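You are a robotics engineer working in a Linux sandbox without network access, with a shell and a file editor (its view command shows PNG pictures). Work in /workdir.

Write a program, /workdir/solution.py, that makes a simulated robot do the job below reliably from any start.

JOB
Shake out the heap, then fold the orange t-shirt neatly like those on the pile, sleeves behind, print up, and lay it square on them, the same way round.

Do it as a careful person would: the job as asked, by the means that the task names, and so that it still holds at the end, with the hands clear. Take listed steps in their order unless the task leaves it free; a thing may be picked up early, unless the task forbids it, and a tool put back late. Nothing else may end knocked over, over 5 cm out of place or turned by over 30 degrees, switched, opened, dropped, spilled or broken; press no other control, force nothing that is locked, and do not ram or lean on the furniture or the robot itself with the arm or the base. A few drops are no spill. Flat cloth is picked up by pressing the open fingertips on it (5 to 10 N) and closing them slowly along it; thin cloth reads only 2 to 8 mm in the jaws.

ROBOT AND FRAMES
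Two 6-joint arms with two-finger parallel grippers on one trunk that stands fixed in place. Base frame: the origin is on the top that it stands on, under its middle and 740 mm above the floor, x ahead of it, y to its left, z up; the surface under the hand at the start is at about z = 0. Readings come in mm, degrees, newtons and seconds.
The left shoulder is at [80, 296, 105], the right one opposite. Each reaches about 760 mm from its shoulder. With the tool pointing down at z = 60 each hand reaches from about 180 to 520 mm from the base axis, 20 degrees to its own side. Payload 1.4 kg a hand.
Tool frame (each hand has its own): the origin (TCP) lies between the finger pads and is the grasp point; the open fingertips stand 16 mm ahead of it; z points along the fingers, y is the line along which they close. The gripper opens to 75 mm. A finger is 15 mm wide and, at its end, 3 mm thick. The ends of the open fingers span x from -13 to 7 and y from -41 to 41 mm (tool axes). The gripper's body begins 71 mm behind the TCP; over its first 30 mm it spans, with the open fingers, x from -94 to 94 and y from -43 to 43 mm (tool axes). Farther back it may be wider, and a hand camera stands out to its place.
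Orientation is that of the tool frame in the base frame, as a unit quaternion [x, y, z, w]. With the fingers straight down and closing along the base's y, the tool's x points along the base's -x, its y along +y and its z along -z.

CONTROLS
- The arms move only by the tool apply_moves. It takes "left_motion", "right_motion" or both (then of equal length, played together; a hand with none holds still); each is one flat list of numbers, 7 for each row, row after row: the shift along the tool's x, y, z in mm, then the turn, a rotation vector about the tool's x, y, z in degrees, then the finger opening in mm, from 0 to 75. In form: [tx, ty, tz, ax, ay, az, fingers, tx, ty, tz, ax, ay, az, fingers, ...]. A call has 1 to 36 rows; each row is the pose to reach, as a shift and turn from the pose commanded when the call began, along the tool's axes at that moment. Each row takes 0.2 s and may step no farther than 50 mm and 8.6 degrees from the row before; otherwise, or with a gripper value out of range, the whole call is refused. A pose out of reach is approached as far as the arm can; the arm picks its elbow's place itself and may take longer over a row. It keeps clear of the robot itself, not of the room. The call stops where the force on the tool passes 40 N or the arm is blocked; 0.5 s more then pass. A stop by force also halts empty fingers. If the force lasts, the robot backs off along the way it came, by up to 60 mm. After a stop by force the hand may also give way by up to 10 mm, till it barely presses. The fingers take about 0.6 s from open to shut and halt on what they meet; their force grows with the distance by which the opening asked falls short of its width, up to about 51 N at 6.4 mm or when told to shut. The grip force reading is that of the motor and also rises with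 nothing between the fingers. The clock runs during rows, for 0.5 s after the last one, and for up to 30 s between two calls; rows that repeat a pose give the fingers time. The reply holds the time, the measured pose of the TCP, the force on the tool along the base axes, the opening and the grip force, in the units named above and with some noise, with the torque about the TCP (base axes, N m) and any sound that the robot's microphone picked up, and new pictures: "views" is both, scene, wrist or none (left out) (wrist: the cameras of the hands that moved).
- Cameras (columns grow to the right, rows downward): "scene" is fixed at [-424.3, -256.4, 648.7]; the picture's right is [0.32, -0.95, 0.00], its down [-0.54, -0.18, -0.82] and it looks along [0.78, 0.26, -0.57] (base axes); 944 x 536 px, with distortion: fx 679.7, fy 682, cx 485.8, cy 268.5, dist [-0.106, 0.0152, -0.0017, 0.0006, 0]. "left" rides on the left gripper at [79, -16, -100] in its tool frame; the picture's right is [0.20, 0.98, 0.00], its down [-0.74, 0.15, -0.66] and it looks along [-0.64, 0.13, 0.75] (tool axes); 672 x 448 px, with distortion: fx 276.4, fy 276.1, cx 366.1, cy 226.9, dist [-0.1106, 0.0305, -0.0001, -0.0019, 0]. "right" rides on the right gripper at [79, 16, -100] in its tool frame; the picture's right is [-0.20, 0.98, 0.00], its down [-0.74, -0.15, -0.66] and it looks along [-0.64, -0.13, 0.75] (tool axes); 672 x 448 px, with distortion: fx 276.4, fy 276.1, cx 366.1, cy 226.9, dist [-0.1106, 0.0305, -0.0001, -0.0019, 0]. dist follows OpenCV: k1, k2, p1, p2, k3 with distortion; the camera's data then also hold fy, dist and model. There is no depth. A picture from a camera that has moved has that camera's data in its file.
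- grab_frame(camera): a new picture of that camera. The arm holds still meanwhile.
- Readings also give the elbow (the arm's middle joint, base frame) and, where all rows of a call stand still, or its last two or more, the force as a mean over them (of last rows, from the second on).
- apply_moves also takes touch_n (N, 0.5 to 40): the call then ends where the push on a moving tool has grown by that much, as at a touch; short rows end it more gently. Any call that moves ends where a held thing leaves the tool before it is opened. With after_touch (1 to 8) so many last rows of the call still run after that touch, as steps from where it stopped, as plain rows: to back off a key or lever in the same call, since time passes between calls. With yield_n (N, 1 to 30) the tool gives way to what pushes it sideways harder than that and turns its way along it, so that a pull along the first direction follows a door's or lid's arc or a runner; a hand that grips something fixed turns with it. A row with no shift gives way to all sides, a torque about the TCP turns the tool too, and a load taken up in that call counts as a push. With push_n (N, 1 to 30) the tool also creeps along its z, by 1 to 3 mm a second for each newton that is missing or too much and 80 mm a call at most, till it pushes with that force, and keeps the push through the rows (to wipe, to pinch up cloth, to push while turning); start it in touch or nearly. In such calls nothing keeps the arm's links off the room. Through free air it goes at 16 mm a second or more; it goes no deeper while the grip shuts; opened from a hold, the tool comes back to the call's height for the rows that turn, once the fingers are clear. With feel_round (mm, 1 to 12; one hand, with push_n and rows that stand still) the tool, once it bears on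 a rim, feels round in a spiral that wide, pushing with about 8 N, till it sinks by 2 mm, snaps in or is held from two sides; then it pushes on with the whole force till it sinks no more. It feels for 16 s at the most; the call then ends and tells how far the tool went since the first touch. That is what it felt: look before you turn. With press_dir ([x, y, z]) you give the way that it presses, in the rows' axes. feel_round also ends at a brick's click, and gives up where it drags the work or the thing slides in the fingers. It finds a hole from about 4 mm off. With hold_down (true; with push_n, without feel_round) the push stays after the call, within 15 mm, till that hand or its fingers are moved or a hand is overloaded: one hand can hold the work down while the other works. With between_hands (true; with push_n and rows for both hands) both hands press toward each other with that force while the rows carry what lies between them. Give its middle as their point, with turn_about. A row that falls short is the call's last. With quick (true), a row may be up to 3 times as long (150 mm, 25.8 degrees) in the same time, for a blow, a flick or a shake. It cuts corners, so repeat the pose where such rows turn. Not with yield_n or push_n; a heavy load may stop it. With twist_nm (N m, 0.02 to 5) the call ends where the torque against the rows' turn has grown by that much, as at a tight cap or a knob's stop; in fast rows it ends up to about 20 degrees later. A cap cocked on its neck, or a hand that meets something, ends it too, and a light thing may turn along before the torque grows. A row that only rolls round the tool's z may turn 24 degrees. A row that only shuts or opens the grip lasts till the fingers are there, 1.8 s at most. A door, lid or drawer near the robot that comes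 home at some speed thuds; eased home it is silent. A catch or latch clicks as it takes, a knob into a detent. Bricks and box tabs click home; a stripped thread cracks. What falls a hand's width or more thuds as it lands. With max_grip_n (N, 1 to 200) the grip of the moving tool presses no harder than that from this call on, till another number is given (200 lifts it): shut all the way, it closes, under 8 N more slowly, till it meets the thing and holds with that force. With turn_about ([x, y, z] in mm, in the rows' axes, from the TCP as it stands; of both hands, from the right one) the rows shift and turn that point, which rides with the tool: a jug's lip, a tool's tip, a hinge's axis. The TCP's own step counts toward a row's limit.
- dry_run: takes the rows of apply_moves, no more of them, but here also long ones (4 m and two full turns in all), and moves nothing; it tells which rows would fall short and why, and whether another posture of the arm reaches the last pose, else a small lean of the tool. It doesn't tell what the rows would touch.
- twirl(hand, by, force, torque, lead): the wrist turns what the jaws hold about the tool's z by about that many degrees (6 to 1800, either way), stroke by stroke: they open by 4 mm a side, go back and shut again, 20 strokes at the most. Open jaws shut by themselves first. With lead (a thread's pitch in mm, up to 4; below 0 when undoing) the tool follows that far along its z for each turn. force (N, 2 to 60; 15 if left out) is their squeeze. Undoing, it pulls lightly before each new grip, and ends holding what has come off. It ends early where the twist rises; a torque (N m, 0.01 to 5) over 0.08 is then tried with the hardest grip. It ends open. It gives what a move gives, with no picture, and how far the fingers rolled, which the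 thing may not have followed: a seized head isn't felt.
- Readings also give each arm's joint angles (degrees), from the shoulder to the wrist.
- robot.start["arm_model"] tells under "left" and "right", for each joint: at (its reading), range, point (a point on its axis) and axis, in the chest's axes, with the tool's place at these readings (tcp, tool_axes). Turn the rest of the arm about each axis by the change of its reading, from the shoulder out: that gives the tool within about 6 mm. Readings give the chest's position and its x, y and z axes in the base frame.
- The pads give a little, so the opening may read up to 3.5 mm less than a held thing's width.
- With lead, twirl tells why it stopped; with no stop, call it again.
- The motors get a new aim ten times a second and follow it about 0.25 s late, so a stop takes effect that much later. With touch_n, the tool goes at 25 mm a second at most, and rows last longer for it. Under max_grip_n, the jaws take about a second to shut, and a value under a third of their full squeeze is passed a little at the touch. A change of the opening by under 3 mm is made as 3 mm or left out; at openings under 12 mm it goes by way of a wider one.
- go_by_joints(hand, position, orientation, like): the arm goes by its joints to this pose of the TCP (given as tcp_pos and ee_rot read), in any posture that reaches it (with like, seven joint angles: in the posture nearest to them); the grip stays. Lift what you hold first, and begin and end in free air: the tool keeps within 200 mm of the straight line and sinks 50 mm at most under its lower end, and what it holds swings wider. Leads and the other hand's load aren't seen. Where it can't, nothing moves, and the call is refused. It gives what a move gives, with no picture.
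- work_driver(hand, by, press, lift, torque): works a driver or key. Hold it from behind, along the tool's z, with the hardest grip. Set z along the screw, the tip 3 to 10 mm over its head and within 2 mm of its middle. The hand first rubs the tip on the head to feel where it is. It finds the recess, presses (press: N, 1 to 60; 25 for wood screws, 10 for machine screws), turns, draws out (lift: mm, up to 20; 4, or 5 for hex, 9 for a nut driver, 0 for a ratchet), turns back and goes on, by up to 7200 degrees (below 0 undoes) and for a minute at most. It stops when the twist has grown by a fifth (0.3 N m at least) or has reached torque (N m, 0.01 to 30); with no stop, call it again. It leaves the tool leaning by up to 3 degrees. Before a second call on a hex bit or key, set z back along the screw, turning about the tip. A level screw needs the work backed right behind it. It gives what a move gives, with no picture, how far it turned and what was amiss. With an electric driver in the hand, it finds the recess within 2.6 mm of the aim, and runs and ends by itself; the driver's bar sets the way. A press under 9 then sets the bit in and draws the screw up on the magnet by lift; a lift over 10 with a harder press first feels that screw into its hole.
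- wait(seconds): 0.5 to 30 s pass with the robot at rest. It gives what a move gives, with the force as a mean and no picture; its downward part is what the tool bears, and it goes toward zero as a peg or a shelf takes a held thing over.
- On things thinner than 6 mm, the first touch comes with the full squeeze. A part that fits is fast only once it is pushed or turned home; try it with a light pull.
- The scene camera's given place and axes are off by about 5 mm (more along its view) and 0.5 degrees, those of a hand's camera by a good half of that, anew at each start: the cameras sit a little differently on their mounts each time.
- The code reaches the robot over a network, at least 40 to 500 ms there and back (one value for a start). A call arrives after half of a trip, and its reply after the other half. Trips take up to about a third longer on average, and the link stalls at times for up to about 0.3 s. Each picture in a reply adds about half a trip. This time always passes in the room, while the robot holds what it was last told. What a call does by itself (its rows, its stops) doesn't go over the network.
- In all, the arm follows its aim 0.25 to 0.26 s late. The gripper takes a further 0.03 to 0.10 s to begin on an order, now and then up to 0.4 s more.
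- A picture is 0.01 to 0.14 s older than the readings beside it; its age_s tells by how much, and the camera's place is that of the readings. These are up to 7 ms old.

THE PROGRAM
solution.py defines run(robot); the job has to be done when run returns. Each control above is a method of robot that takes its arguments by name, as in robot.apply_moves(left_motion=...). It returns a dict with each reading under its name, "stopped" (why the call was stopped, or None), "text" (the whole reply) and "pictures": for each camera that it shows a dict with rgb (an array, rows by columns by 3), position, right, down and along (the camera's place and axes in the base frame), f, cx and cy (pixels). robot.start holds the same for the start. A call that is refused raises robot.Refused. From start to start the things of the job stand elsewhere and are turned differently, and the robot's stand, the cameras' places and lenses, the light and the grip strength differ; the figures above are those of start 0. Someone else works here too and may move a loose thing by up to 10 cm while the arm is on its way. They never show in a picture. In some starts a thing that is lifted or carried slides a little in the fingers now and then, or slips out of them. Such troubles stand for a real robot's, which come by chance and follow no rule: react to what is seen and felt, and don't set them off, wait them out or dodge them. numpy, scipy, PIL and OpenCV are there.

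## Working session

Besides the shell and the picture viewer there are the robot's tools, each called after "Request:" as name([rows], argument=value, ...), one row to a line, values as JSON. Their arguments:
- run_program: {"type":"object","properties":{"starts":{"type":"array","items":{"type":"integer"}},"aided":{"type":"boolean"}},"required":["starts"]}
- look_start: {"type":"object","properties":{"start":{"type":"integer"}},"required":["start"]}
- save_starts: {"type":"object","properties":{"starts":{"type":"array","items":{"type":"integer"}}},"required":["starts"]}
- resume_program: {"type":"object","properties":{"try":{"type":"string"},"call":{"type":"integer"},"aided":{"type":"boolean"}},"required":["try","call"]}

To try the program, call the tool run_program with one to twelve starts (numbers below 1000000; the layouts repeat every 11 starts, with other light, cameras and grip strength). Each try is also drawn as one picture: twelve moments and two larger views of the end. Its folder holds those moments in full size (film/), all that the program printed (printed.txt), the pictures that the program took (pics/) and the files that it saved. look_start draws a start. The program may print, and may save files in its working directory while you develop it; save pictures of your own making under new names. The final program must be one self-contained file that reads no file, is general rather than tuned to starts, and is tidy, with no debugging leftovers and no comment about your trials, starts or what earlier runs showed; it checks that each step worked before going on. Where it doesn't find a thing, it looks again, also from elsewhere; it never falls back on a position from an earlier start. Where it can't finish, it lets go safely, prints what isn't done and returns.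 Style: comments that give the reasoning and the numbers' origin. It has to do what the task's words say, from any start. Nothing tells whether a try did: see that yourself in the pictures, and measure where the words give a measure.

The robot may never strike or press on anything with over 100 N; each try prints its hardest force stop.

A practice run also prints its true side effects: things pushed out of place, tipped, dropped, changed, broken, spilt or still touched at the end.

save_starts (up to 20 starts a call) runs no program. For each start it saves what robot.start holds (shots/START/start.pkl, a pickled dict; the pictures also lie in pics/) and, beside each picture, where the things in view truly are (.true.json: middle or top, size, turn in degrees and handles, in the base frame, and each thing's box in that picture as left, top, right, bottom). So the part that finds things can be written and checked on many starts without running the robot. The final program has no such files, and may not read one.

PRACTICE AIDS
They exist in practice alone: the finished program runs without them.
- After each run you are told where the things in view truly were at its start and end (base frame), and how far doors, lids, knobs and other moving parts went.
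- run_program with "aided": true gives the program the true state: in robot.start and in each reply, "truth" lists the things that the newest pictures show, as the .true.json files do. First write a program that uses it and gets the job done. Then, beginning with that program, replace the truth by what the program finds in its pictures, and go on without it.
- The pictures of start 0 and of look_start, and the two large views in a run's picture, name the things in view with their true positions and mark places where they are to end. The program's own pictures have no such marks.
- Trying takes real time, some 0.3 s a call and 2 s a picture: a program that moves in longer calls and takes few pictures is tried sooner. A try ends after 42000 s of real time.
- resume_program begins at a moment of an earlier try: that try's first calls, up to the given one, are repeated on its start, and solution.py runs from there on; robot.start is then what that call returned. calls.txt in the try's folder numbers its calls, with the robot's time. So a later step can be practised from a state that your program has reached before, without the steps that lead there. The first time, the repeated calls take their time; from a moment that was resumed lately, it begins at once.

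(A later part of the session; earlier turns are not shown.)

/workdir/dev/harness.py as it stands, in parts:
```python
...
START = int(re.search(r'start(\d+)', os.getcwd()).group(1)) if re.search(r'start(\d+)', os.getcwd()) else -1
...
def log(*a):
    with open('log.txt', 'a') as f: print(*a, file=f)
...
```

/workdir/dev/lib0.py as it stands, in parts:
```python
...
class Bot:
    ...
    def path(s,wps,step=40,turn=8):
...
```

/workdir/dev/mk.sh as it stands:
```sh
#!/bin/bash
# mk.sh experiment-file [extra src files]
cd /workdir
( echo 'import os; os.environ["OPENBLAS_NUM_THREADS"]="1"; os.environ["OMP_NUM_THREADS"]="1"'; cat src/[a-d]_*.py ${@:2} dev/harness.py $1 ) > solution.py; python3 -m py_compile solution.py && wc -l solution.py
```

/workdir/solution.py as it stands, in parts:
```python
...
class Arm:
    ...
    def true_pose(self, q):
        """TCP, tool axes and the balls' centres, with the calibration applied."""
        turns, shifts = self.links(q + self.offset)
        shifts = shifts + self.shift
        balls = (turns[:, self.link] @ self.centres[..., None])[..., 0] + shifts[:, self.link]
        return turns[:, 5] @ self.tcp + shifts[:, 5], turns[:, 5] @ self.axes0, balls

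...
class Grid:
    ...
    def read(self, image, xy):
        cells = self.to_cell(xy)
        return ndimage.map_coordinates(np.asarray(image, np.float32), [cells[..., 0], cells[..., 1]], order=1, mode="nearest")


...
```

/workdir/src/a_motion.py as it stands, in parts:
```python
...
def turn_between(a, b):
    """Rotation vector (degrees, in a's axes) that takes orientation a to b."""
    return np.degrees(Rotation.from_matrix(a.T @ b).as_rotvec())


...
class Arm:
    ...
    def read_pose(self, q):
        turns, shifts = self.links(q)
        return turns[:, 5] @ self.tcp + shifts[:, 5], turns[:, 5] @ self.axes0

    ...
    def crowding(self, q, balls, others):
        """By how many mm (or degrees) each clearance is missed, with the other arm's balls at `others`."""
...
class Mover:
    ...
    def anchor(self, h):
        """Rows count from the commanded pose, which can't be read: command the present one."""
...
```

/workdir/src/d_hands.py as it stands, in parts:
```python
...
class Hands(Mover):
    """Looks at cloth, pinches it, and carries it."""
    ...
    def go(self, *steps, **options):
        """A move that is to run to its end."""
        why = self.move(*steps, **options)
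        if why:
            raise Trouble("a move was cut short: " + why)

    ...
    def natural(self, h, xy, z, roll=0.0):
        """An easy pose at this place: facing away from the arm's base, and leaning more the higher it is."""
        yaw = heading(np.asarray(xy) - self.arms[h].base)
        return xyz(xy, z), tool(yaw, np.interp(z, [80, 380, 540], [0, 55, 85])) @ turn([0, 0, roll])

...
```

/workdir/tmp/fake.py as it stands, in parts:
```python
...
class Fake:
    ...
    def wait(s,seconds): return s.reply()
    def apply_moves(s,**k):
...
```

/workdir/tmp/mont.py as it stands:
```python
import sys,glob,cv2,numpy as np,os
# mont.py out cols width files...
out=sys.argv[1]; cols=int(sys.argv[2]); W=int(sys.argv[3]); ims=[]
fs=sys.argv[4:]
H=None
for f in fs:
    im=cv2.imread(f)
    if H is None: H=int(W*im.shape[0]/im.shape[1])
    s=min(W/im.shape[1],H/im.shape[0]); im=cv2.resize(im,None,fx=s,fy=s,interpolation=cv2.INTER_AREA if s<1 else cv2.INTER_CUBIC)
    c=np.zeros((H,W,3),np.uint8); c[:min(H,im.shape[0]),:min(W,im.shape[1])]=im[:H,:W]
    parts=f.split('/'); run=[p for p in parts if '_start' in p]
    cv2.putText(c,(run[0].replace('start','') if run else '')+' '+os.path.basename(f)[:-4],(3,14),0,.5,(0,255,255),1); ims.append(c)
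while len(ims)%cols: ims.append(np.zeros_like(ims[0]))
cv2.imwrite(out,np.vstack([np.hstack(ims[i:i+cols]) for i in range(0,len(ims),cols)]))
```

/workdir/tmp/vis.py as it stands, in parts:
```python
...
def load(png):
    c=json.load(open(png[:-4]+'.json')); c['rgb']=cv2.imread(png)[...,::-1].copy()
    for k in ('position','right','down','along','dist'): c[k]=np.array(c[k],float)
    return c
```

```bash
cd /workdir; ls runs/010_start10 runs/010_start3; python3 tmp/mont.py tmp/a.png 4 480 runs/010_start10/v0[3-8]*.jpg runs/010_start3/v0[4-9]*.jpg runs/010_start7/v0[4-7]*.jpg
```

```text
runs/010_start10:
calls.txt
film
film.png
log.txt
pics
printed.txt
solution.py
v01.pkl
v01_heap.jpg
v02.pkl
v02_trail1.jpg
v03.pkl
v03_ends.jpg
v04.pkl
v04_hem.jpg
v05.pkl
v05_hem.jpg
v06.pkl
v06_hem.jpg
v07.pkl
v07_hem.jpg
v08.pkl
v08_hem.jpg

runs/010_start3:
calls.txt
film
film.png
log.txt
pics
printed.txt
solution.py
v01.pkl
v01_heap.jpg
v02.pkl
v02_trail1.jpg
v03.pkl
v03_ends.jpg
v04.pkl
v04_sleeves.jpg
v05.pkl
v05_hem.jpg
v06.pkl
v06_hem.jpg
v07.pkl
v07_hem.jpg
v08.pkl
v08_hem.jpg
```

View /workdir/tmp/a.png

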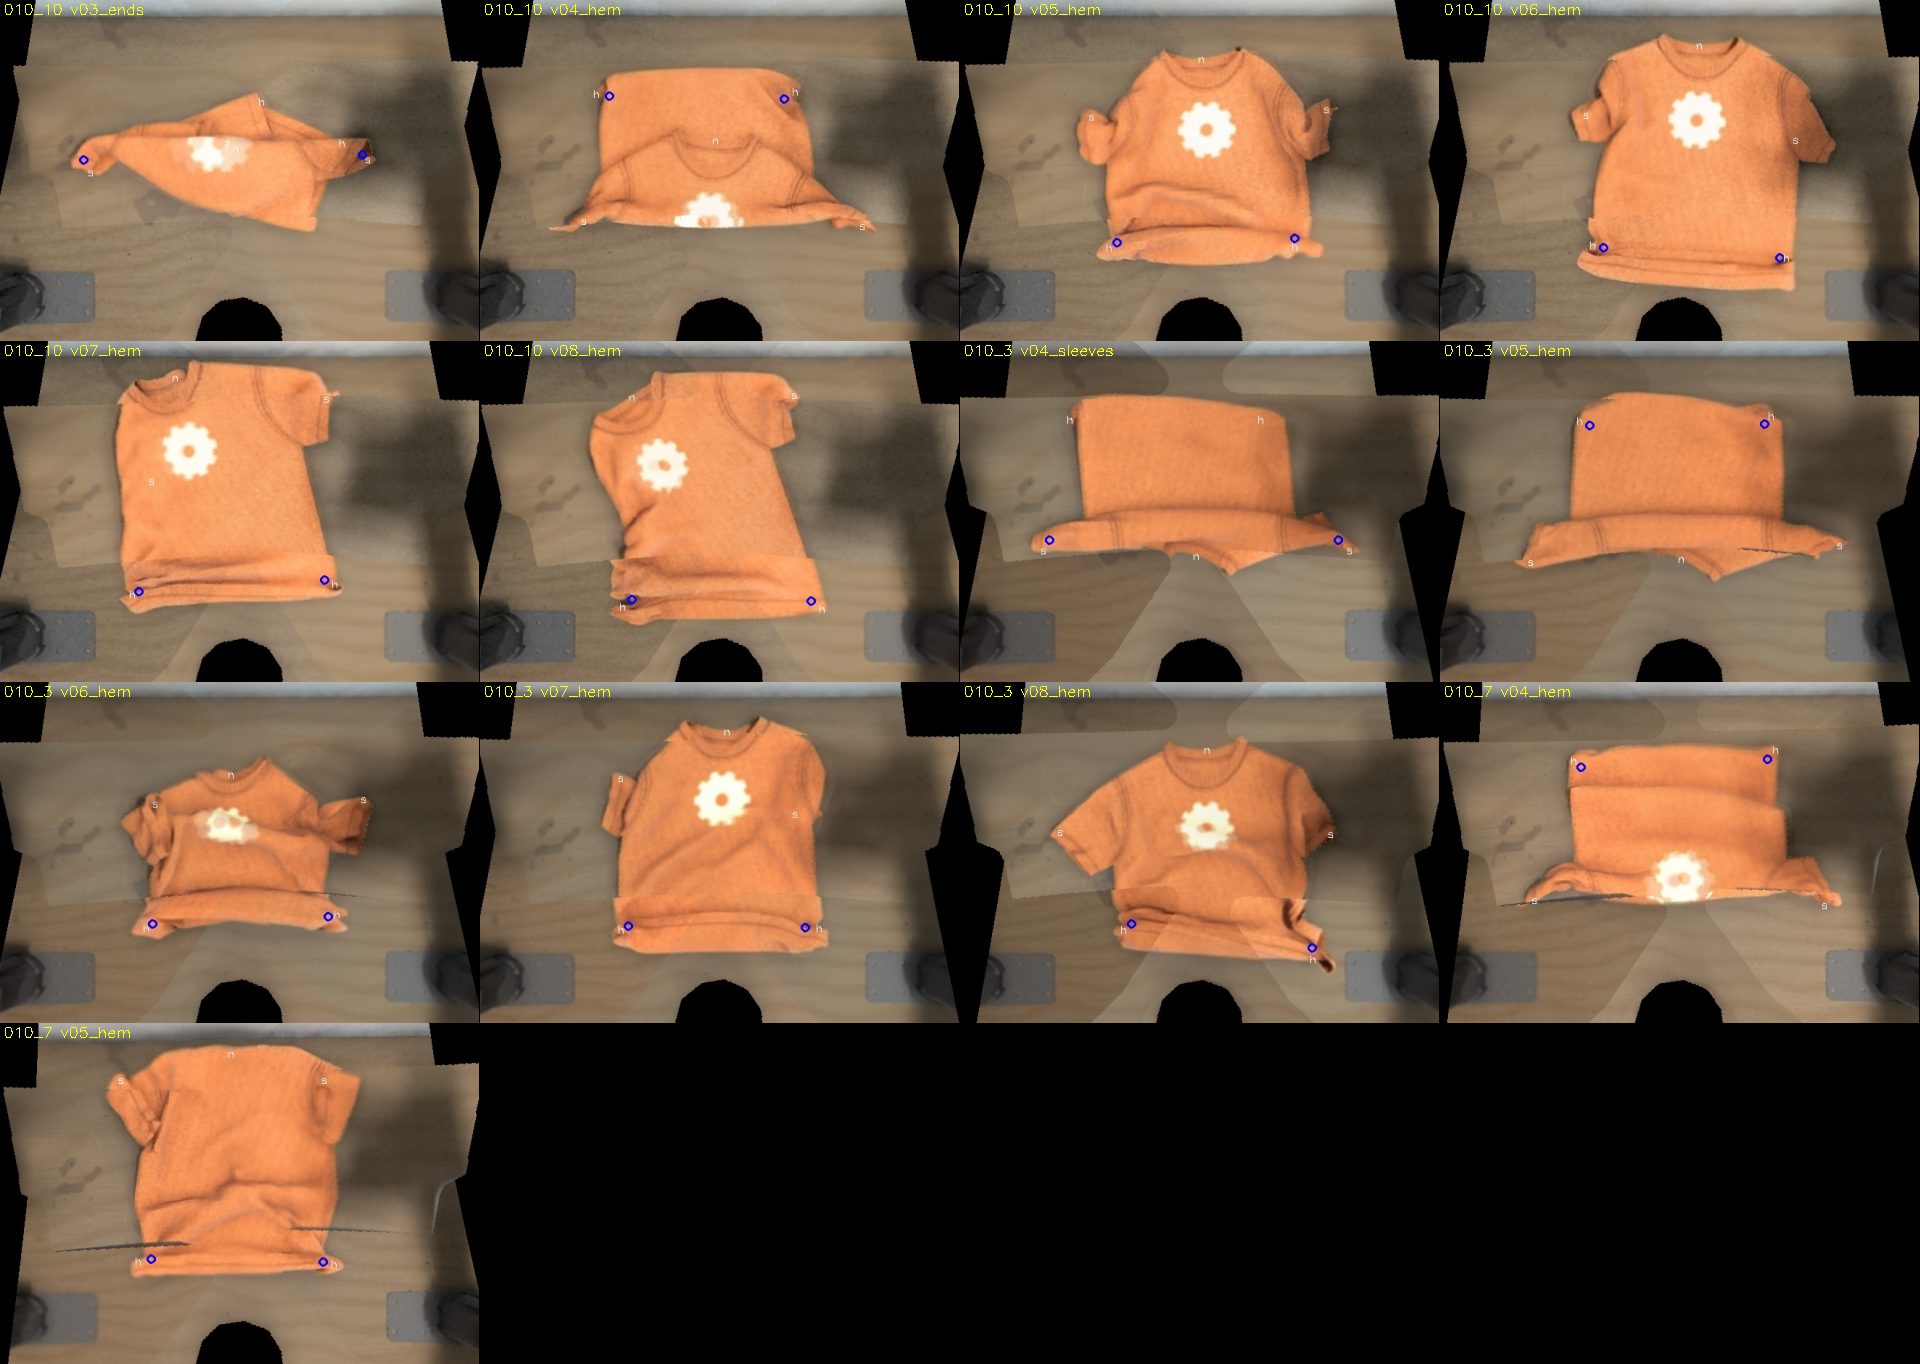

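View /workdir/start0/pics/000_scene.png

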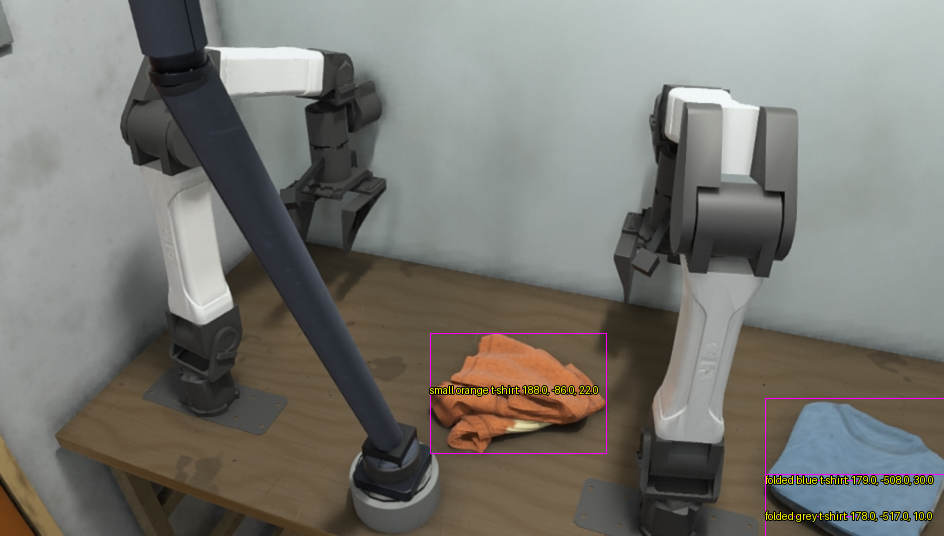

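```bash
cd /workdir; grep -h -B1 -E "short|reach" runs/010_*/log.txt | grep -v "^--" | cut -c1-260 | head -40; sed -n 1,60p runs/010_start10/log.txt | cut -c1-200
```

```text
#87 apply 36 rows t=289.0 wall=4183  | l [119. 126.  78.] F[0. 1. 0.] o38.8 g0 | r [ 121. -140.   72.] F[0. 1. 1.] o41.6 g0
#88 apply 4 rows t=290.5 wall=4194  | l [120. 126.  21.] F[0. 0. 8.] o38.8 g0 | r [ 121. -140.   19.] F[-1. -1.  5.] o41.5 g0 right hand out of reach, approached as far as the arm can
#36 apply 6 rows t=116.1 wall=1933  | l [283. 120. 384.] F[-0. -1. -1.] o7.4 g24 | r [ 271. -121.  404.] F[-1.  1. -0.] o2.0 g53
#37 apply 19 rows t=120.9 wall=2082  | l [129. 109.  32.] F[ 2. -2.  2.] o7.0 g22 | r [ 122. -113.   41.] F[1. 2. 0.] o2.0 g52 right hand out of reach, approached as far as the arm can
  view 6 corner call 63 area 6620 unseen 0.00 pale 12
#64 apply 36 rows t=218.7 wall=3270  | l [ 320. -124.   90.] F[-2.  4. -2.] o42.5 g0 | r [ 110. -145.   89.] F[-0.  0. -0.] o42.5 g0 right hand out of reach, approached as far as the arm can
TROUBLE a move was cut short: the left hand fell short of its path
#65 apply 19 rows t=220.0 wall=3273  | l [312. -92.  80.] F[-1.  2. -1.] o42.5 g0 | r [ 120. -145.   86.] F[-1. -1.  1.] o42.5 g0 right hand out of reach, approached as far as the arm can
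#76 apply 6 rows t=255.4 wall=3672  | l [281.  87. 389.] F[ 0. -2. -2.] o2.0 g48 | r [270. -90. 402.] F[0. 0. 0.] o2.7 g52
#77 apply 18 rows t=259.7 wall=3757  | l [143.  85.  45.] F[ 0. -2.  1.] o2.0 g48 | r [122. -87.  55.] F[ 0. -1.  0.] o2.7 g52 right hand out of reach, approached as far as the arm can
span 161.21415879131055
#79 apply 24 rows t=266.9 wall=3804  | l [260. 126. 322.] F[-2. -0. -1.] o70.6 g0 | r [ 252. -145.  305.] F[-1.  1.  0.] o72.5 g0 right hand out of reach, approached as far as the arm can
#82 apply 35 rows t=276.6 wall=3848  | l [215. 165.  23.] F[-0. -0.  0.] o39.4 g0 | r [412.  30.  23.] F[-1. -1.  6.] o39.0 g0
TROUBLE a move was cut short: the left hand fell short of its path
#58 apply 6 rows t=175.6 wall=2530  | l [278. 125. 387.] F[ 1. -1.  1.] o2.3 g58 | r [ 280. -128.  383.] F[ 0.  1. -0.] o2.9 g58
#59 apply 19 rows t=180.2 wall=2603  | l [135. 121.  30.] F[ 1. -3.  0.] o2.3 g58 | r [ 131. -117.   34.] F[0. 4. 0.] o2.9 g58 right hand out of reach, approached as far as the arm can
#15 apply 14 rows t=31.2 wall=291  | r [255.  68. 505.] F[0. 1. 1.] o4.3 g34
#16 apply 6 rows t=34.3 wall=358  | r [255.  63. 513.] F[-1. -2. -2.] o4.3 g34 right hand out of reach, approached as far as the arm can
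#93 apply 6 rows t=259.8 wall=3913  | l [282. 130. 380.] F[ 1. -1.  0.] o3.5 g51 | r [ 287. -129.  378.] F[ 1.  1. -0.] o1.6 g51
#94 apply 19 rows t=264.3 wall=4014  | l [126. 132.  31.] F[ 2. -1.  4.] o3.1 g51 | r [ 135. -132.   28.] F[1. 2. 1.] o1.2 g51 left hand out of reach, approached as far as the arm can
level {'left': np.float64(2.194282601019964), 'right': np.float64(6.050190959525203)}
#56 apply 12 rows t=166.9 wall=2079  | l [156. 148.  40.] F[-0.  1. -2.] o1.8 g57 | r [ 133. -146.   21.] F[-3. -2.  4.] o1.8 g58 right hand out of reach, approached as far as the arm can
TROUBLE a move was cut short: the left hand fell short of its path
  view 7 hem call 72 area 75268 unseen 0.00 pale 16
#73 apply 27 rows t=221.4 wall=2726  | l [139. 156.  33.] F[0. 1. 1.] o41.5 g0 | r [ 127. -136.   31.] F[1. 0. 2.] o39.0 g0 left hand out of reach, approached as far as the arm can
#77 apply 6 rows t=234.9 wall=2944  | l [247. 159. 149.] F[ 0.  0. -1.] o30.0 g0 | r [ 248. -151.  143.] F[ 1.  0. -0.] o30.0 g0
#78 apply 21 rows t=238.5 wall=2965  | l [246. 125. 261.] F[-0.  0. -0.] o62.0 g0 | r [ 246. -124.  266.] F[ 0.  0. -1.] o62.0 g0 left hand out of reach, approached as far as the arm can
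  File "solution.py", line 614, in go
    raise Trouble("a move was cut short: " + why)
<run_path>.Trouble: a move was cut short: the left hand fell short of its path
  view 4 hem call 41 area 34748 unseen 0.00 pale 6708
#42 apply 25 rows t=135.1 wall=1784  | l [329.   6.  24.] F[ 0. -0.  2.] o39.9 g0 | r [ 189. -212.   34.] F[ 1. -1.  1.] o41.6 g0 right hand out of reach, approached as far as the arm can
  view 5 corner call 49 area 20920 unseen 0.00 pale 36
#50 apply 36 rows t=162.1 wall=2207  | l [283. 138. 286.] F[-0.  1. -1.] o68.6 g0 | r [ 261. -102.  316.] F[ 0.  0. -0.] o69.3 g0 right hand out of reach, approached as far as the arm can
TROUBLE a move was cut short: the left hand fell short of its path
  view 5 hem call 52 area 87828 unseen 0.00 pale 252
#53 apply 27 rows t=178.2 wall=2334  | l [144. 130.  36.] F[-1.  0.  1.] o39.1 g0 | r [ 143. -127.   28.] F[-0.  1.  1.] o40.0 g0 left hand out of reach, approached as far as the arm can
#57 apply 6 rows t=194.8 wall=2503  | l [250. 144. 146.] F[-0.  0. -1.] o30.0 g0 | r [ 249. -153.  141.] F[-1. -0. -1.] o30.0 g0
#58 apply 21 rows t=199.2 wall=2513  | l [250. 117. 275.] F[-1. -0.  0.] o64.5 g0 | r [ 248. -129.  279.] F[-0.  1. -1.] o65.0 g0 left hand out of reach, approached as far as the arm can
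  File "solution.py", line 614, in go
#1 go_by 0 rows t=0.9 wall=2 
#2 go_by 0 rows t=1.9 wall=5 
#3 apply 14 rows t=5.5 wall=13  | l [306. 242. 210.] F[ 0. -0. -1.] o75.0 g0 | r [ 305. -242.  213.] F[-0.  0. -1.] o75.0 g0
#4   truth {'top_z': 56.0, 'own_corners': [[109.0, -161.0, 2.0], [197.0, -186.0, 10.0], [274.0, -154.0, 15.0], [105.0, -32.0, 1.0]], 'lies_open': 0.24, 'neck': [288.0, -105.0, 7.0]}
#5   truth {'top_z': 56.0, 'own_corners': [[109.0, -161.0, 2.0], [197.0, -186.0, 10.0], [274.0, -154.0, 15.0], [105.0, -32.0, 1.0]], 'lies_open': 0.24, 'neck': [288.0, -105.0, 7.0]}
#6 apply 20 rows t=11.2 wall=26  | l [348. 291. 203.] F[ 0. -1.  0.] o75.0 g0 | r [ 349. -290.  205.] F[-1.  1. -0.] o75.0 g0
#7   truth {'top_z': 56.0, 'own_corners': [[109.0, -161.0, 2.0], [197.0, -186.0, 10.0], [274.0, -154.0, 15.0], [105.0, -32.0, 1.0]], 'lies_open': 0.24, 'neck': [288.0, -105.0, 7.0]}
#8   truth {'top_z': 56.0, 'own_corners': [[109.0, -161.0, 2.0], [197.0, -186.0, 10.0], [274.0, -154.0, 15.0], [105.0, -32.0, 1.0]], 'lies_open': 0.24, 'neck': [288.0, -105.0, 7.0]}
#9 apply 11 rows t=15.0 wall=35  | l [258. 129. 313.] F[ 0.  0. -0.] o75.0 g0 | r [ 257. -130.  312.] F[-1.  0.  0.] o75.0 g0
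#10   truth {'top_z': 56.0, 'own_corners': [[109.0, -161.0, 2.0], [197.0, -186.0, 10.0], [274.0, -154.0, 15.0], [105.0, -32.0, 1.0]], 'lies_open': 0.24, 'neck': [288.0, -105.0, 7.0]}
#11   truth {'top_z': 56.0, 'own_corners': [[109.0, -161.0, 2.0], [197.0, -186.0, 10.0], [274.0, -154.0, 15.0], [105.0, -32.0, 1.0]], 'lies_open': 0.24, 'neck': [288.0, -105.0, 7.0]}
#12   truth {'top_z': 56.0, 'own_corners': [[109.0, -161.0, 2.0], [197.0, -186.0, 10.0], [274.0, -154.0, 15.0], [105.0, -32.0, 1.0]], 'lies_open': 0.24, 'neck': [288.0, -105.0, 7.0]}
calib 1016 444.0 460.0 -770.0
  view 1 heap call 12 area 20008 unseen 0.00 pale 396
#13 apply 19 rows t=23.9 wall=82  | l [224. 305. 239.] F[-0. -1. -0.] o75.0 g0 | r [ 264. -148.   18.] F[ 0. -0.  7.] o39.1 g0
#14 apply 10 rows t=32.6 wall=286  | r [ 269. -142.   18.] F[ 0. -1.  5.] o5.3 g8
#15 apply 21 rows t=37.7 wall=412  | r [261.  66. 500.] F[-1. -1. -3.] o3.3 g59
#16 apply 6 rows t=40.6 wall=507  | r [255.  64. 504.] F[-2.  0. -2.] o3.3 g59
#17 apply 19 rows t=45.2 wall=656  | r [ 257. -218.   38.] F[ 0.  2. -0.] o3.3 g58
#18 apply 6 rows t=52.2 wall=819  | r [ 251. -219.  103.] F[-0. -1. -1.] o30.3 g0
#19 apply 18 rows t=56.7 wall=832  | l [254. 129. 313.] F[0. 0. 0.] o75.0 g0 | r [ 257. -128.  312.] F[-1. -1.  0.] o75.0 g0
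#20   truth {'top_z': 34.0, 'own_corners': [[261.0, 79.0, 1.0], [262.0, 32.0, 9.0], [256.0, -237.0, 10.0], [244.0, 151.0, 1.0]], 'lies_open': 0.48, 'neck': [329.0, -30.0, 2.0]}
#21   truth {'top_z': 34.0, 'own_corners': [[261.0, 79.0, 1.0], [262.0, 32.0, 9.0], [256.0, -237.0, 10.0], [244.0, 151.0, 1.0]], 'lies_open': 0.48, 'neck': [329.0, -30.0, 2.0]}
  view 2 trail1 call 21 area 57092 unseen 0.00 pale 3460
#22 apply 26 rows t=63.9 wall=869  | l [202. 149.  20.] F[-1. -1.  9.] o39.9 g0 | r [ 225. -304.  238.] F[1. 0. 0.] o75.0 g0
#23 apply 10 rows t=77.0 wall=1160  | l [207. 150.  20.] F[-0. -0.  7.] o5.6 g6
#24 apply 16 rows t=81.0 wall=1244  | l [248. -64. 519.] F[1. 0. 1.] o3.3 g59
#25 apply 6 rows t=83.0 wall=1277  | l [246. -72. 519.] F[ 0.  2. -0.] o3.3 g59
#26 apply 18 rows t=87.4 wall=1362  | l [252. 214.  37.] F[ 1. -2.  1.] o3.2 g59
#27 apply 6 rows t=94.6 wall=1512  | l [251. 217. 106.] F[0. 0. 0.] o30.2 g0
#28 apply 18 rows t=99.1 wall=1521  | l [256. 128. 311.] F[-1. -1. -0.] o75.0 g0 | r [ 254. -129.  312.] F[ 1. -0.  1.] o75.0 g0
#29   truth {'top_z': 46.0, 'own_corners': [[329.0, -29.0, 8.0], [272.0, -140.0, 2.0], [250.0, -176.0, 2.0], [232.0, 206.0, 11.0]], 'lies_open': 0.36, 'neck': [265.0, 7.0, 27.0]}
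#30   truth {'top_z': 46.0, 'own_corners': [[329.0, -29.0, 8.0], [272.0, -140.0, 2.0], [250.0, -176.0, 2.0], [232.0, 206.0, 11.0]], 'lies_open': 0.36, 'neck': [265.0, 7.0, 27.0]}
  grasp cost 0 {'left': (array([250.1, 215.1]), 19.88089052161986), 'right': (array([ 256.7, -168.6]), 164.73446325120344)}
  view 3 ends call 30 area 41280 unseen 0.00 pale 2068
#31 apply 26 rows t=106.8 wall=1561  | l [250. 216.  17.] F[-0. -0.  6.] o40.0 g0 | r [ 261. -174.   18.] F[0. 1. 5.] o38.4 g0
#32 apply 10 rows t=115.6 wall=1833  | l [249. 216.  17.] F[-2.  0.  7.] o4.4 g59 | r [ 260. -174.   18.] F[0. 1. 6.] o5.5 g10
level {'left': np.float64(0.7365649268506793), 'right': np.float64(2.956136985465715)}
#33 apply 11 rows t=118.9 wall=1929  | l [278. 181. 387.] F[-0. -1. -2.] o4.3 g59 | r [ 281. -180.  375.] F[-1.  0. -1.] o5.2 g8
#34 apply 2 rows t=121.1 wall=1991 stopped in row 2 (right hand): the force on the tool changed by as much as was asked; the commanded pose now lies on the row's line, as far along as the tool got | l
#35 apply 1 rows t=122.1 wall=2014  | l [278. 191. 388.] F[-0.  0. -1.] o4.3 g59 | r [ 283. -191.  377.] F[-0.  0. -0.] o5.2 g8
#36 apply 6 rows t=124.1 wall=2072  | l [277. 191. 386.] F[ 1. -1.  1.] o4.3 g59 | r [ 283. -191.  379.] F[ 0.  0. -3.] o5.2 g8
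#37 apply 16 rows t=128.2 wall=2196  | l [164. 188.  30.] F[ 2. -1. -0.] o4.2 g59 | r [ 167. -194.   30.] F[ 2. -1.  1.] o5.1 g8
#38 apply 6 rows t=130.2 wall=2237  | l [162. 189.  98.] F[-0. -0. -1.] o30.0 g0 | r [ 163. -196.   98.] F[ 0.  0. -1.] o30.1 g0
span 365.7691092470359
#39 apply 23 rows t=135.6 wall=2249  | l [257. 135. 311.] F[-0.  0.  0.] o75.0 g0 | r [ 257. -134.  308.] F[-0.  0. -1.] o73.1 g0
#40   truth {'top_z': 40.0, 'own_corners': [[340.0, 171.0, 4.0], [343.0, -103.0, 1.0], [158.0, -196.0, 1.0], [165.0, 188.0, 9.0]], 'lies_open': 0.54, 'neck': [276.0, 7.0, 6.0]}
#41   truth {'top_z': 40.0, 'own_corners': [[340.0, 171.0, 4.0], [343.0, -103.0, 1.0], [158.0, -196.0, 1.0], [165.0, 188.0, 9.0]], 'lies_open': 0.54, 'neck': [276.0, 7.0, 6.0]}
  grasp cost 2 {'left': (array([337.9, 152.5]), -13.156005594553918), 'right': (array([333.6, -89.2]), 200.9032423737637)}
  view 4 hem call 41 area 62272 unseen 0.01 pale 256
#42 apply 30 rows t=143.8 wall=2275  | l [344. 167.  17.] F[ 0. -0.  4.] o39.6 g0 | r [ 343. -108.   17.] F[-0.  0.  7.] o39.2 g0
#43 apply 10 rows t=151.8 wall=2451  | l [340. 168.  16.] F[-1.  0.  6.] o2.4 g59 | r [ 346. -107.   17.] F[-0. -0.  5.] o6.0 g10
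level {'left': np.float64(0.6884840838269071), 'right': np.float64(2.9408892502458226)}
#44 apply 14 rows t=155.7 wall=2545  | l [281. 131. 386.] F[ 0.  1. -1.] o2.1 g59 | r [ 289. -131.  374.] F[-1.  0.  0.] o5.7 g9
#45 apply 3 rows t=157.6 wall=2576 stopped in row 1 (right hand): the force on the tool changed by as much as was asked; the commanded pose now lies on the row's line, as far along as the tool got | l
#46 apply 1 rows t=158.6 wall=2589  | l [280. 134. 388.] F[ 0. -2. -2.] o2.1 g59 | r [ 286. -134.  376.] F[-0. -0. -1.] o5.7 g8
#47 apply 6 rows t=160.6 wall=2617  | l [278. 132. 387.] F[ 1. -1.  0.] o2.1 g59 | r [ 280. -137.  378.] F[ 0. -0.  1.] o5.7 g9
#48 apply 17 rows t=165.0 wall=2696  | l [123. 127.  30.] F[1. 1. 0.] o2.0 g59 | r [ 134. -144.   29.] F[2. 1. 2.] o5.6 g8
#49 apply 6 rows t=167.0 wall=2729  | l [121. 129.  99.] F[ 0.  0. -1.] o29.8 g0 | r [ 130. -144.   95.] F[ 0. -0. -0.] o30.2 g0
span 247.9821602223442
```

```bash
cd /workdir; cat dev/e5.py; cat tmp/fitm.py | head -60; ls runs/009_start0; head -c 1200 runs/009_start0/log.txt; grep -n "out of reach" runs/010_start2/calls.txt | head -3 | cut -c1-600; sed -n 14,16p runs/010_start10/calls.txt | cut -c1-400
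```

```text
def experiment(spy):
    w = Hands(spy); rng = np.random.default_rng(START); out = []
    h = 'right'; arm = w.arms[h]
    w.go({'left': PARKED, 'right': np.array([20, -10, 100, 75, 90, 0.])})
    nobody = np.array([[0, 3000, 0, 1.]]); keep = w.room.fixed.copy(); w.room.right = -900
    while len(out) < 220:
        q = np.array([rng.uniform(-30, 95), rng.uniform(-65, 35), rng.uniform(70, 160), rng.uniform(-20, 86), 90 + rng.normal(0, 25), rng.uniform(-116, 116)])
        if (q < arm.limits[:, 0]).any() or (q > arm.limits[:, 1]).any(): continue
        tcp, axes, balls = arm.true_pose(q); tip = arm.tip(q)
        if not (0 < tip[2] < (60 if START % 2 else 380)) or axes[0][2, 2] > -0.2 or balls[0, -10:-2, 2].min() < 25 or tip[0] < 40: continue
        hand = balls[0, -10:]; r = arm.HAND[:, 3]
        others = np.vstack([keep, np.c_[balls[0, :4], arm.radii[:4]]])
        gap = (np.linalg.norm(hand[:, None] - others[:, :3], axis=-1) - r[:, None] - others[:, 3]).min()
        if not -10 < gap < 60: continue
        p0, R0 = arm.commanded
        row = np.r_[(tcp[0] - p0) @ R0, turn_between(R0, axes[0]), 40.]
        r = spy.r.dry_run(right_motion=[float(v) for v in row]); out.append((q, gap, r.get('text')))
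        if len(out) < 3: log(r)
    pickle.dump(out, open('dry.pkl', 'wb'))
import pickle,numpy as np
from kin import *
np.set_printoptions(suppress=True,linewidth=170)
for st in (0,2,3,5,6,7,8):
    rec=pickle.load(open(f'../runs/005_start{st}/rec.pkl','rb')); X,cnt=pickle.load(open(f'../runs/005_start{st}/ba.pkl','rb'))
    am=pickle.load(open(f'../shots/{st}/start.pkl','rb'))['arm_model']
    for h in('left','right'):
        K=Kin(am[h]); A=[];y=[];T=[]
        for r,x,k in zip(rec,X,cnt):
            if r['h']!=h or k<200: continue
            p,R,ax,pt=K.fk(r['q'],True); c=r['cam']['position']; rad=np.pi/180
            a=np.zeros((6,15))
            a[:3,:6]=ax.T*4; a[3:,:6]=np.cross(ax,c-pt).T*rad
            a[:3,6:9]=R*4; a[3:,9:12]=R; a[3:,12:15]=np.eye(3)
            A.append(a); y.append(np.r_[x[:3]*4,x[3:]+np.cross(x[:3]*rad,c-p)]); T.append(np.c_[np.cross(ax,p-pt).T*rad,np.zeros((3,6)),np.eye(3)])
        A=np.vstack(A);y=np.concatenate(y); sig=np.r_[[2]*6,[.4]*3,[3]*3,[3]*3]
        w=np.linalg.solve(A.T@A+np.diag(1/sig**2),A.T@y); e=(y-A@w).reshape(-1,6)
        print(st,h[0],'joint',w[:6].round(1),'mount',w[6:12].round(1),'base',w[12:].round(1),'res deg',(e[:,:3].std(0)/4).round(2),'mm',e[:,3:].std(0).round(1),'tcp',(T[-4]@w).round(1))
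calls.txt
dry.pkl
film
film.png
log.txt
pics
printed.txt
solution.py
#1 go_by 0 rows t=0.8 wall=1 
#2 go_by 0 rows t=1.7 wall=3 
#3 apply 5 rows t=3.4 wall=5  | l [224. 305. 240.] F[0. 0. 2.] o75.0 g0 | r [ 284. -218.  181.] F[-0.  0. -1.] o75.0 g0
{'stopped': None, 'text': 'every row is in reach', 'every row is in reach': '', 'truth': [{'name': 'small orange t-shirt', 'centre': [188.0, -86.0, 22.0], 'corners': [[133.0, 11.0, 36.0], [89.0, -73.0, 2.0], [211.0, -202.0, 6.0], [287.0, -25.0, 21.0]], 'top_z': 56.0, 'own_corners': [[276.0, -80.0, 2.0], [216.0, -10.0, 10.0], [134.0, 6.0, 15.0], [207.0, -190.0, 1.0]], 'lies_open': 0.23, 'neck': [96.0, -26.0, 7.0]}, {'name': 'folded blue t-shirt', 'centre': [179.0, -508.0, 30.0], 'size': [180.0, 199.0, 20.0], 'yaw': -112.0, 'tilt': 0, 'foot_top_z': [20.0, 41.0]}, {'name': 'folded grey t-shirt', 'centre': [178.0, -517.0, 10.0], 'size': [180.0, 199.0, 20.0], 'yaw': -115.0, 'tilt': 0, 'foot_top_z': [-2.0, 22.0]}], 'pictures': {}}
{'stopped': None, 'text': 'every row is in reach', 'every row is in reach': '', 'truth': [{'name': 'small orange t-shirt', 'centre': [188.0, -86.0, 22.0], 'corners': [[133.0, 11.0, 36.0], [89.0, -73.0, 2.0], [211.0, -202.0, 6.0], [287.0, -25.0, 21.0]], 'top_z': 56.0, 'own_corners': [[14 32.6 s apply_moves
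15 37.7 s apply_moves
16 40.6 s apply_moves
```

```bash
cd /workdir; grep -l "out of reach" runs/010_*/log.txt | while read f; do echo $f; grep "out of reach" $f | cut -c1-150; done
cat > tmp/t7.py <<'EOF'
import os,pickle; os.chdir('/workdir/tmp'); ns={}
exec(open('/workdir/solution.py').read(),ns); globals().update(ns); from fake import Fake
D=[]
for st in (0,2,3,5):
    f=Fake(ns,st); arm=f.arms['right']; arm.room.right=-900
    for q,gap,text in pickle.load(open(f'/workdir/runs/009_start{st}/dry.pkl','rb')):
        b=arm.true_pose(q)[2][0]; hand=b[-10:]; r=arm.HAND[:,3]
        g1=(np.linalg.norm(hand[:,None]-arm.room.fixed[:,:3],axis=-1)-r[:,None]-arm.room.fixed[:,3]-9)
        g2=(np.linalg.norm(hand[:,None]-b[:4],axis=-1)-r[:,None]-arm.radii[:4]-18)
        D.append((min(g1.min(),g2.min()),'every' in text,text,q,np.unravel_index(g1.argmin(),g1.shape),g1.min(),g2.min()))
g=np.array([d[0] for d in D]); ok=np.array([d[1] for d in D])
for a in range(-50,40,5): m=(g>=a)&(g<a+5); print(a,m.sum(),ok[m].sum())
for d in D:
    if d[0]>-3 and not d[1]: print(round(d[5]),round(d[6]),d[4],d[3].round(),d[2][:200])
print(arm.limits.T)
EOF
python3 tmp/t7.py
```

```text
runs/010_start10/log.txt
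#88 apply 4 rows t=290.5 wall=4194  | l [120. 126.  21.] F[0. 0. 8.] o38.8 g0 | r [ 121. -140.   19.] F[-1. -1.  5.] o41.5 g0 right hand out of reach,
runs/010_start13/log.txt
#37 apply 19 rows t=120.9 wall=2082  | l [129. 109.  32.] F[ 2. -2.  2.] o7.0 g22 | r [ 122. -113.   41.] F[1. 2. 0.] o2.0 g52 right hand out of reach
#64 apply 36 rows t=218.7 wall=3270  | l [ 320. -124.   90.] F[-2.  4. -2.] o42.5 g0 | r [ 110. -145.   89.] F[-0.  0. -0.] o42.5 g0 right hand out of
#65 apply 19 rows t=220.0 wall=3273  | l [312. -92.  80.] F[-1.  2. -1.] o42.5 g0 | r [ 120. -145.   86.] F[-1. -1.  1.] o42.5 g0 right hand out of re
#77 apply 18 rows t=259.7 wall=3757  | l [143.  85.  45.] F[ 0. -2.  1.] o2.0 g48 | r [122. -87.  55.] F[ 0. -1.  0.] o2.7 g52 right hand out of reach
#79 apply 24 rows t=266.9 wall=3804  | l [260. 126. 322.] F[-2. -0. -1.] o70.6 g0 | r [ 252. -145.  305.] F[-1.  1.  0.] o72.5 g0 right hand out of re
runs/010_start15/log.txt
#59 apply 19 rows t=180.2 wall=2603  | l [135. 121.  30.] F[ 1. -3.  0.] o2.3 g58 | r [ 131. -117.   34.] F[0. 4. 0.] o2.9 g58 right hand out of reach
runs/010_start3/log.txt
#16 apply 6 rows t=34.3 wall=358  | r [255.  63. 513.] F[-1. -2. -2.] o4.3 g34 right hand out of reach, approached as far as the arm can
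#94 apply 19 rows t=264.3 wall=4014  | l [126. 132.  31.] F[ 2. -1.  4.] o3.1 g51 | r [ 135. -132.   28.] F[1. 2. 1.] o1.2 g51 left hand out of reach,
runs/010_start5/log.txt
#56 apply 12 rows t=166.9 wall=2079  | l [156. 148.  40.] F[-0.  1. -2.] o1.8 g57 | r [ 133. -146.   21.] F[-3. -2.  4.] o1.8 g58 right hand out of re
#73 apply 27 rows t=221.4 wall=2726  | l [139. 156.  33.] F[0. 1. 1.] o41.5 g0 | r [ 127. -136.   31.] F[1. 0. 2.] o39.0 g0 left hand out of reach, ap
#78 apply 21 rows t=238.5 wall=2965  | l [246. 125. 261.] F[-0.  0. -0.] o62.0 g0 | r [ 246. -124.  266.] F[ 0.  0. -1.] o62.0 g0 left hand out of rea
runs/010_start6/log.txt
#42 apply 25 rows t=135.1 wall=1784  | l [329.   6.  24.] F[ 0. -0.  2.] o39.9 g0 | r [ 189. -212.   34.] F[ 1. -1.  1.] o41.6 g0 right hand out of re
#50 apply 36 rows t=162.1 wall=2207  | l [283. 138. 286.] F[-0.  1. -1.] o68.6 g0 | r [ 261. -102.  316.] F[ 0.  0. -0.] o69.3 g0 right hand out of re
runs/010_start7/log.txt
#53 apply 27 rows t=178.2 wall=2334  | l [144. 130.  36.] F[-1.  0.  1.] o39.1 g0 | r [ 143. -127.   28.] F[-0.  1.  1.] o40.0 g0 left hand out of rea
#58 apply 21 rows t=199.2 wall=2513  | l [250. 117. 275.] F[-1. -0.  0.] o64.5 g0 | r [ 248. -129.  279.] F[-0.  1. -1.] o65.0 g0 left hand out of rea
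runs/010_start8/log.txt
#76 apply 33 rows t=227.1 wall=3021  | l [100. 106.  65.] F[-0. -1.  0.] o39.9 g0 | r [  82. -180.   72.] F[0. 0. 1.] o40.6 g0 right hand out of reach
runs/010_start9/log.txt
#16 apply 6 rows t=32.5 wall=339  | r [234.  67. 533.] F[-0. -1. -1.] o2.8 g56 right hand out of reach, approached as far as the arm can
-50 16 0
-45 25 0
-40 19 0
-35 46 3
-30 38 5
-25 41 7
-20 41 14
-15 75 35
-10 63 47
-5 43 37
0 56 51
5 46 45
10 79 79
15 48 48
20 45 44
25 39 39
30 35 33
35 26 25
33 147 (np.int64(0), np.int64(2)) [  87.    7.  116.   59.  145. -115.] right hand would fall short: row 1 (row 1: joint 6 at its end (1 is at the shoulder); short by 94.0 mm and 73.0 degrees; another posture of the arm reaches the last pose)
0 137 (np.int64(3), np.int64(0)) [  85.   17.  112.   66.  102. -113.] right hand would fall short: row 1 (row 1: joint 6 at its end (1 is at the shoulder); short by 145.0 mm and 92.0 degrees; no clear posture reaches the last pose from here; it does with the tool turned
94 46 (np.int64(7), np.int64(7)) [  7. -59. 112.  82. 134.  -9.] right hand would fall short: row 1 (row 1: joint 4 at its end (1 is at the shoulder); short by 96.0 mm and 20.0 degrees; another posture of the arm reaches the last pose)
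41 128 (np.int64(3), np.int64(3)) [  92.   -6.   97.   84.  112. -111.] right hand would fall short: row 1 (row 1: joint 6 at its end (1 is at the shoulder); short by 113.0 mm and 83.0 degrees; another posture of the arm reaches the last pose)
31 32 (np.int64(2), np.int64(7)) [ -15.    0.  129.   86.  123. -111.] right hand would fall short: row 1 (row 1: joint 4 at its end (1 is at the shoulder); short by 190.0 mm and 71.0 degrees; another posture of the arm reaches the last pose)
5 19 (np.int64(2), np.int64(7)) [-20. -19. 142.  84. 144. -96.] right hand would fall short: row 1 (row 1: joint 4 at its end (1 is at the shoulder); short by 255.0 mm and 79.0 degrees; another posture of the arm reaches the last pose)
2 72 (np.int64(7), np.int64(7)) [-20. -63. 153.  36.  51. -35.] right hand would fall short: row 1 (row 1: the arm would meet the robot's body; short by 19.0 mm and 10.0 degrees; another posture of the arm reaches the last pose)
4 21 (np.int64(2), np.int64(7)) [-15.  -1. 135.  83. 119. -90.] right hand would fall short: row 1 (row 1: joint 4 at its end (1 is at the shoulder); short by 172.0 mm and 52.0 degrees; another posture of the arm reaches the last pose)
9 71 (np.int64(7), np.int64(8)) [ 81. -46. 160.  22.  74. -38.] right hand would fall short: row 1 (row 1: the arm would meet the robot's body; short by 121.0 mm and 46.0 degrees; another posture of the arm reaches the last pose)
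3 109 (np.int64(4), np.int64(0)) [ 85.  -1. 132.  27. 104.  13.] right hand would fall short: row 1 (row 1: the arm would meet the robot's body; short by 7.0 mm and 1.0 degrees; no clear posture reaches the last pose from here; it does with the tool turned by [-7.0
20 30 (np.int64(8), np.int64(8)) [  93.   -1.  128.   85.   98. -102.] right hand would fall short: row 1 (row 1: joint 6 at its end (1 is at the shoulder); short by 109.0 mm and 93.0 degrees; another posture of the arm reaches the last pose)
36 37 (np.int64(2), np.int64(7)) [  43.   24.  125.   86.  103. -107.] right hand would fall short: row 1 (row 1: joint 4 at its end (1 is at the shoulder); short by 106.0 mm and 89.0 degrees; another posture of the arm reaches the last pose)
0 27 (np.int64(8), np.int64(7)) [  33.   25.  129.   85.   86. -102.] right hand would fall short: row 1 (row 1: joint 4 at its end (1 is at the shoulder); short by 111.0 mm and 66.0 degrees; another posture of the arm reaches the last pose)
[[-146.  -86.    4.  -86.    4. -116.]
 [ 171.  116.  173.   86.  176.  116.]]
```

```bash
cd /workdir; cat > dev/e7.py <<'EOF'
def experiment(spy):
    w = Hands(spy); rng = np.random.default_rng(START); out = []
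    # timing of rows that change the grip
    for dz, rows in ((0, 5), (0.7, 5), (1.2, 5), (2.2, 5), (3.2, 5)):
        for a, b in ((40, 0), (0, 40)):
            sg = 1 if b else -1
            m = np.array([[0, 0, sg * dz * (k + 1), 0, 0, 0, a + (b - a) * (k + 1) / rows] for k in range(rows)])
            log('dz', dz); spy.apply_moves(right_motion=m.ravel().tolist())
    w.reply = spy.wait(seconds=0.5); w.anchor('right')
    w.room.right = -900; arm = w.arms['right']; home = np.array([-5, -10, 100, 80, 90, 0.])
    for rnd in range(8):
        w.go({'right': home, 'grip': 40.})
        spot = np.array([rng.uniform(150, 330), rng.uniform(20, 130)]); z = rng.choice([90, 120, 330])
        w.go({'left': w.natural('left', spot, z, rng.uniform(-100, 100)), 'grip': 40.})
        theirs = w.arms['left'].balls(); n = 0; tries = 0
        while n < 28 and tries < 3000:
            tries += 1
            q = np.array([rng.uniform(10, 85), rng.uniform(-35, 35), rng.uniform(70, 150), rng.uniform(10, 84), 90 + rng.normal(0, 20), rng.uniform(-114, 114)])
            if (q < arm.limits[:, 0]).any() or (q > arm.limits[:, 1]).any(): continue
            tcp, axes, balls = arm.true_pose(q)
            if arm.crowding(q[None], balls, np.full((1, 20, 3), 5000.)).max() > 0 or tcp[0][2] < 10: continue
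            gap = (np.linalg.norm(balls[0][:, None] - theirs[:, :3], axis=-1) - arm.radii[:, None] - theirs[:, 3]).min()
            if not 5 < gap < 75: continue
            p0, R0 = arm.commanded; path = arm.read_pose(np.linspace(home, q, 9)[1:])
            rows = np.c_[(path[0] - p0) @ R0, turn_between(R0, path[1]), np.full(8, 40.)]
            r = spy.r.dry_run(right_motion=[float(v) for v in rows.ravel()]); out.append((w.arms['left'].q, q, gap, r.get('text'))); n += 1
    pickle.dump(out, open('dry.pkl', 'wb'))
EOF
dev/mk.sh dev/e7.py
```

```text
812 solution.py
```

Request:
run_program(starts=[0,2,3,5], aided=true)

```text
start 0: the program ran to its end; ended at 95 s after 254 calls; force stops 0; side effects: none; picture: runs/011_start0/film.png
truly, at the start (base frame, mm): small orange t-shirt middle [188.0, -86.0, 22.0], its own corners (two of the hem, then the upper outer ends) [[276.0, -80.0, 2.0], [216.0, -10.0, 10.0], [134.0, 6.0, 15.0], [207.0, -190.0, 1.0]], the middle of its top edge [96.0, -26.0, 7.0], 23% lying open; folded blue t-shirt middle [179.0, -508.0, 30.0], turned -112.0 degrees; folded grey t-shirt middle [178.0, -517.0, 10.0], turned -115.0 degrees
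truly, at the end (base frame, mm): small orange t-shirt middle [188.0, -86.0, 22.0], its own corners (two of the hem, then the upper outer ends) [[276.0, -80.0, 2.0], [216.0, -10.0, 10.0], [134.0, 6.0, 15.0], [207.0, -190.0, 1.0]], the middle of its top edge [96.0, -26.0, 7.0], 23% lying open; folded blue t-shirt middle [179.0, -508.0, 30.0], turned -112.0 degrees; folded grey t-shirt middle [178.0, -517.0, 10.0], turned -115.0 degrees

start 2: the program ran to its end; ended at 74 s after 254 calls; force stops 0; side effects: none; picture: runs/011_start2/film.png
truly, at the start (base frame, mm): small orange t-shirt middle [171.0, -87.0, 22.0], its own corners (two of the hem, then the upper outer ends) [[167.0, 1.0, 2.0], [95.0, -57.0, 10.0], [78.0, -138.0, 15.0], [275.0, -70.0, 1.0]], the middle of its top edge [109.0, -178.0, 7.0], 24% lying open; folded blue t-shirt middle [134.0, -521.0, 30.0], turned -76.0 degrees; folded grey t-shirt middle [141.0, -522.0, 10.0], turned -79.0 degrees
truly, at the end (base frame, mm): small orange t-shirt middle [171.0, -87.0, 22.0], its own corners (two of the hem, then the upper outer ends) [[167.0, 1.0, 2.0], [95.0, -57.0, 10.0], [78.0, -138.0, 15.0], [275.0, -70.0, 1.0]], the middle of its top edge [109.0, -178.0, 7.0], 24% lying open; folded blue t-shirt middle [134.0, -521.0, 30.0], turned -76.0 degrees; folded grey t-shirt middle [141.0, -522.0, 10.0], turned -79.0 degrees

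start 3: the program ran to its end; ended at 60 s after 254 calls; force stops 0; side effects: none; picture: runs/011_start3/film.png
truly, at the start (base frame, mm): small orange t-shirt middle [189.0, -86.0, 22.0], its own corners (two of the hem, then the upper outer ends) [[277.0, -90.0, 2.0], [225.0, -14.0, 10.0], [145.0, 11.0, 15.0], [197.0, -192.0, 1.0]], the middle of its top edge [103.0, -18.0, 7.0], 24% lying open; folded blue t-shirt middle [114.0, -507.0, 30.0], turned -99.0 degrees; folded grey t-shirt middle [117.0, -515.0, 10.0], turned -102.0 degrees
truly, at the end (base frame, mm): small orange t-shirt middle [189.0, -86.0, 22.0], its own corners (two of the hem, then the upper outer ends) [[277.0, -90.0, 2.0], [225.0, -14.0, 10.0], [145.0, 11.0, 15.0], [197.0, -192.0, 1.0]], the middle of its top edge [103.0, -18.0, 7.0], 24% lying open; folded blue t-shirt middle [114.0, -507.0, 30.0], turned -99.0 degrees; folded grey t-shirt middle [117.0, -515.0, 10.0], turned -102.0 degrees

start 5: the program ran to its end; ended at 121 s after 254 calls; force stops 0; side effects: none; picture: runs/011_start5/film.png
truly, at the start (base frame, mm): small orange t-shirt middle [169.0, -89.0, 22.0], its own corners (two of the hem, then the upper outer ends) [[147.0, -4.0, 2.0], [89.0, -75.0, 10.0], [89.0, -159.0, 15.0], [268.0, -50.0, 1.0]], the middle of its top edge [128.0, -191.0, 7.0], 24% lying open; folded blue t-shirt middle [220.0, -482.0, 30.0], turned -88.0 degrees; folded grey t-shirt middle [227.0, -488.0, 10.0], turned -90.0 degrees
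truly, at the end (base frame, mm): small orange t-shirt middle [169.0, -89.0, 22.0], its own corners (two of the hem, then the upper outer ends) [[147.0, -4.0, 2.0], [89.0, -75.0, 10.0], [89.0, -159.0, 15.0], [268.0, -50.0, 1.0]], the middle of its top edge [128.0, -191.0, 7.0], 24% lying open; folded blue t-shirt middle [220.0, -482.0, 30.0], turned -88.0 degrees; folded grey t-shirt middle [227.0, -488.0, 10.0], turned -90.0 degrees
```

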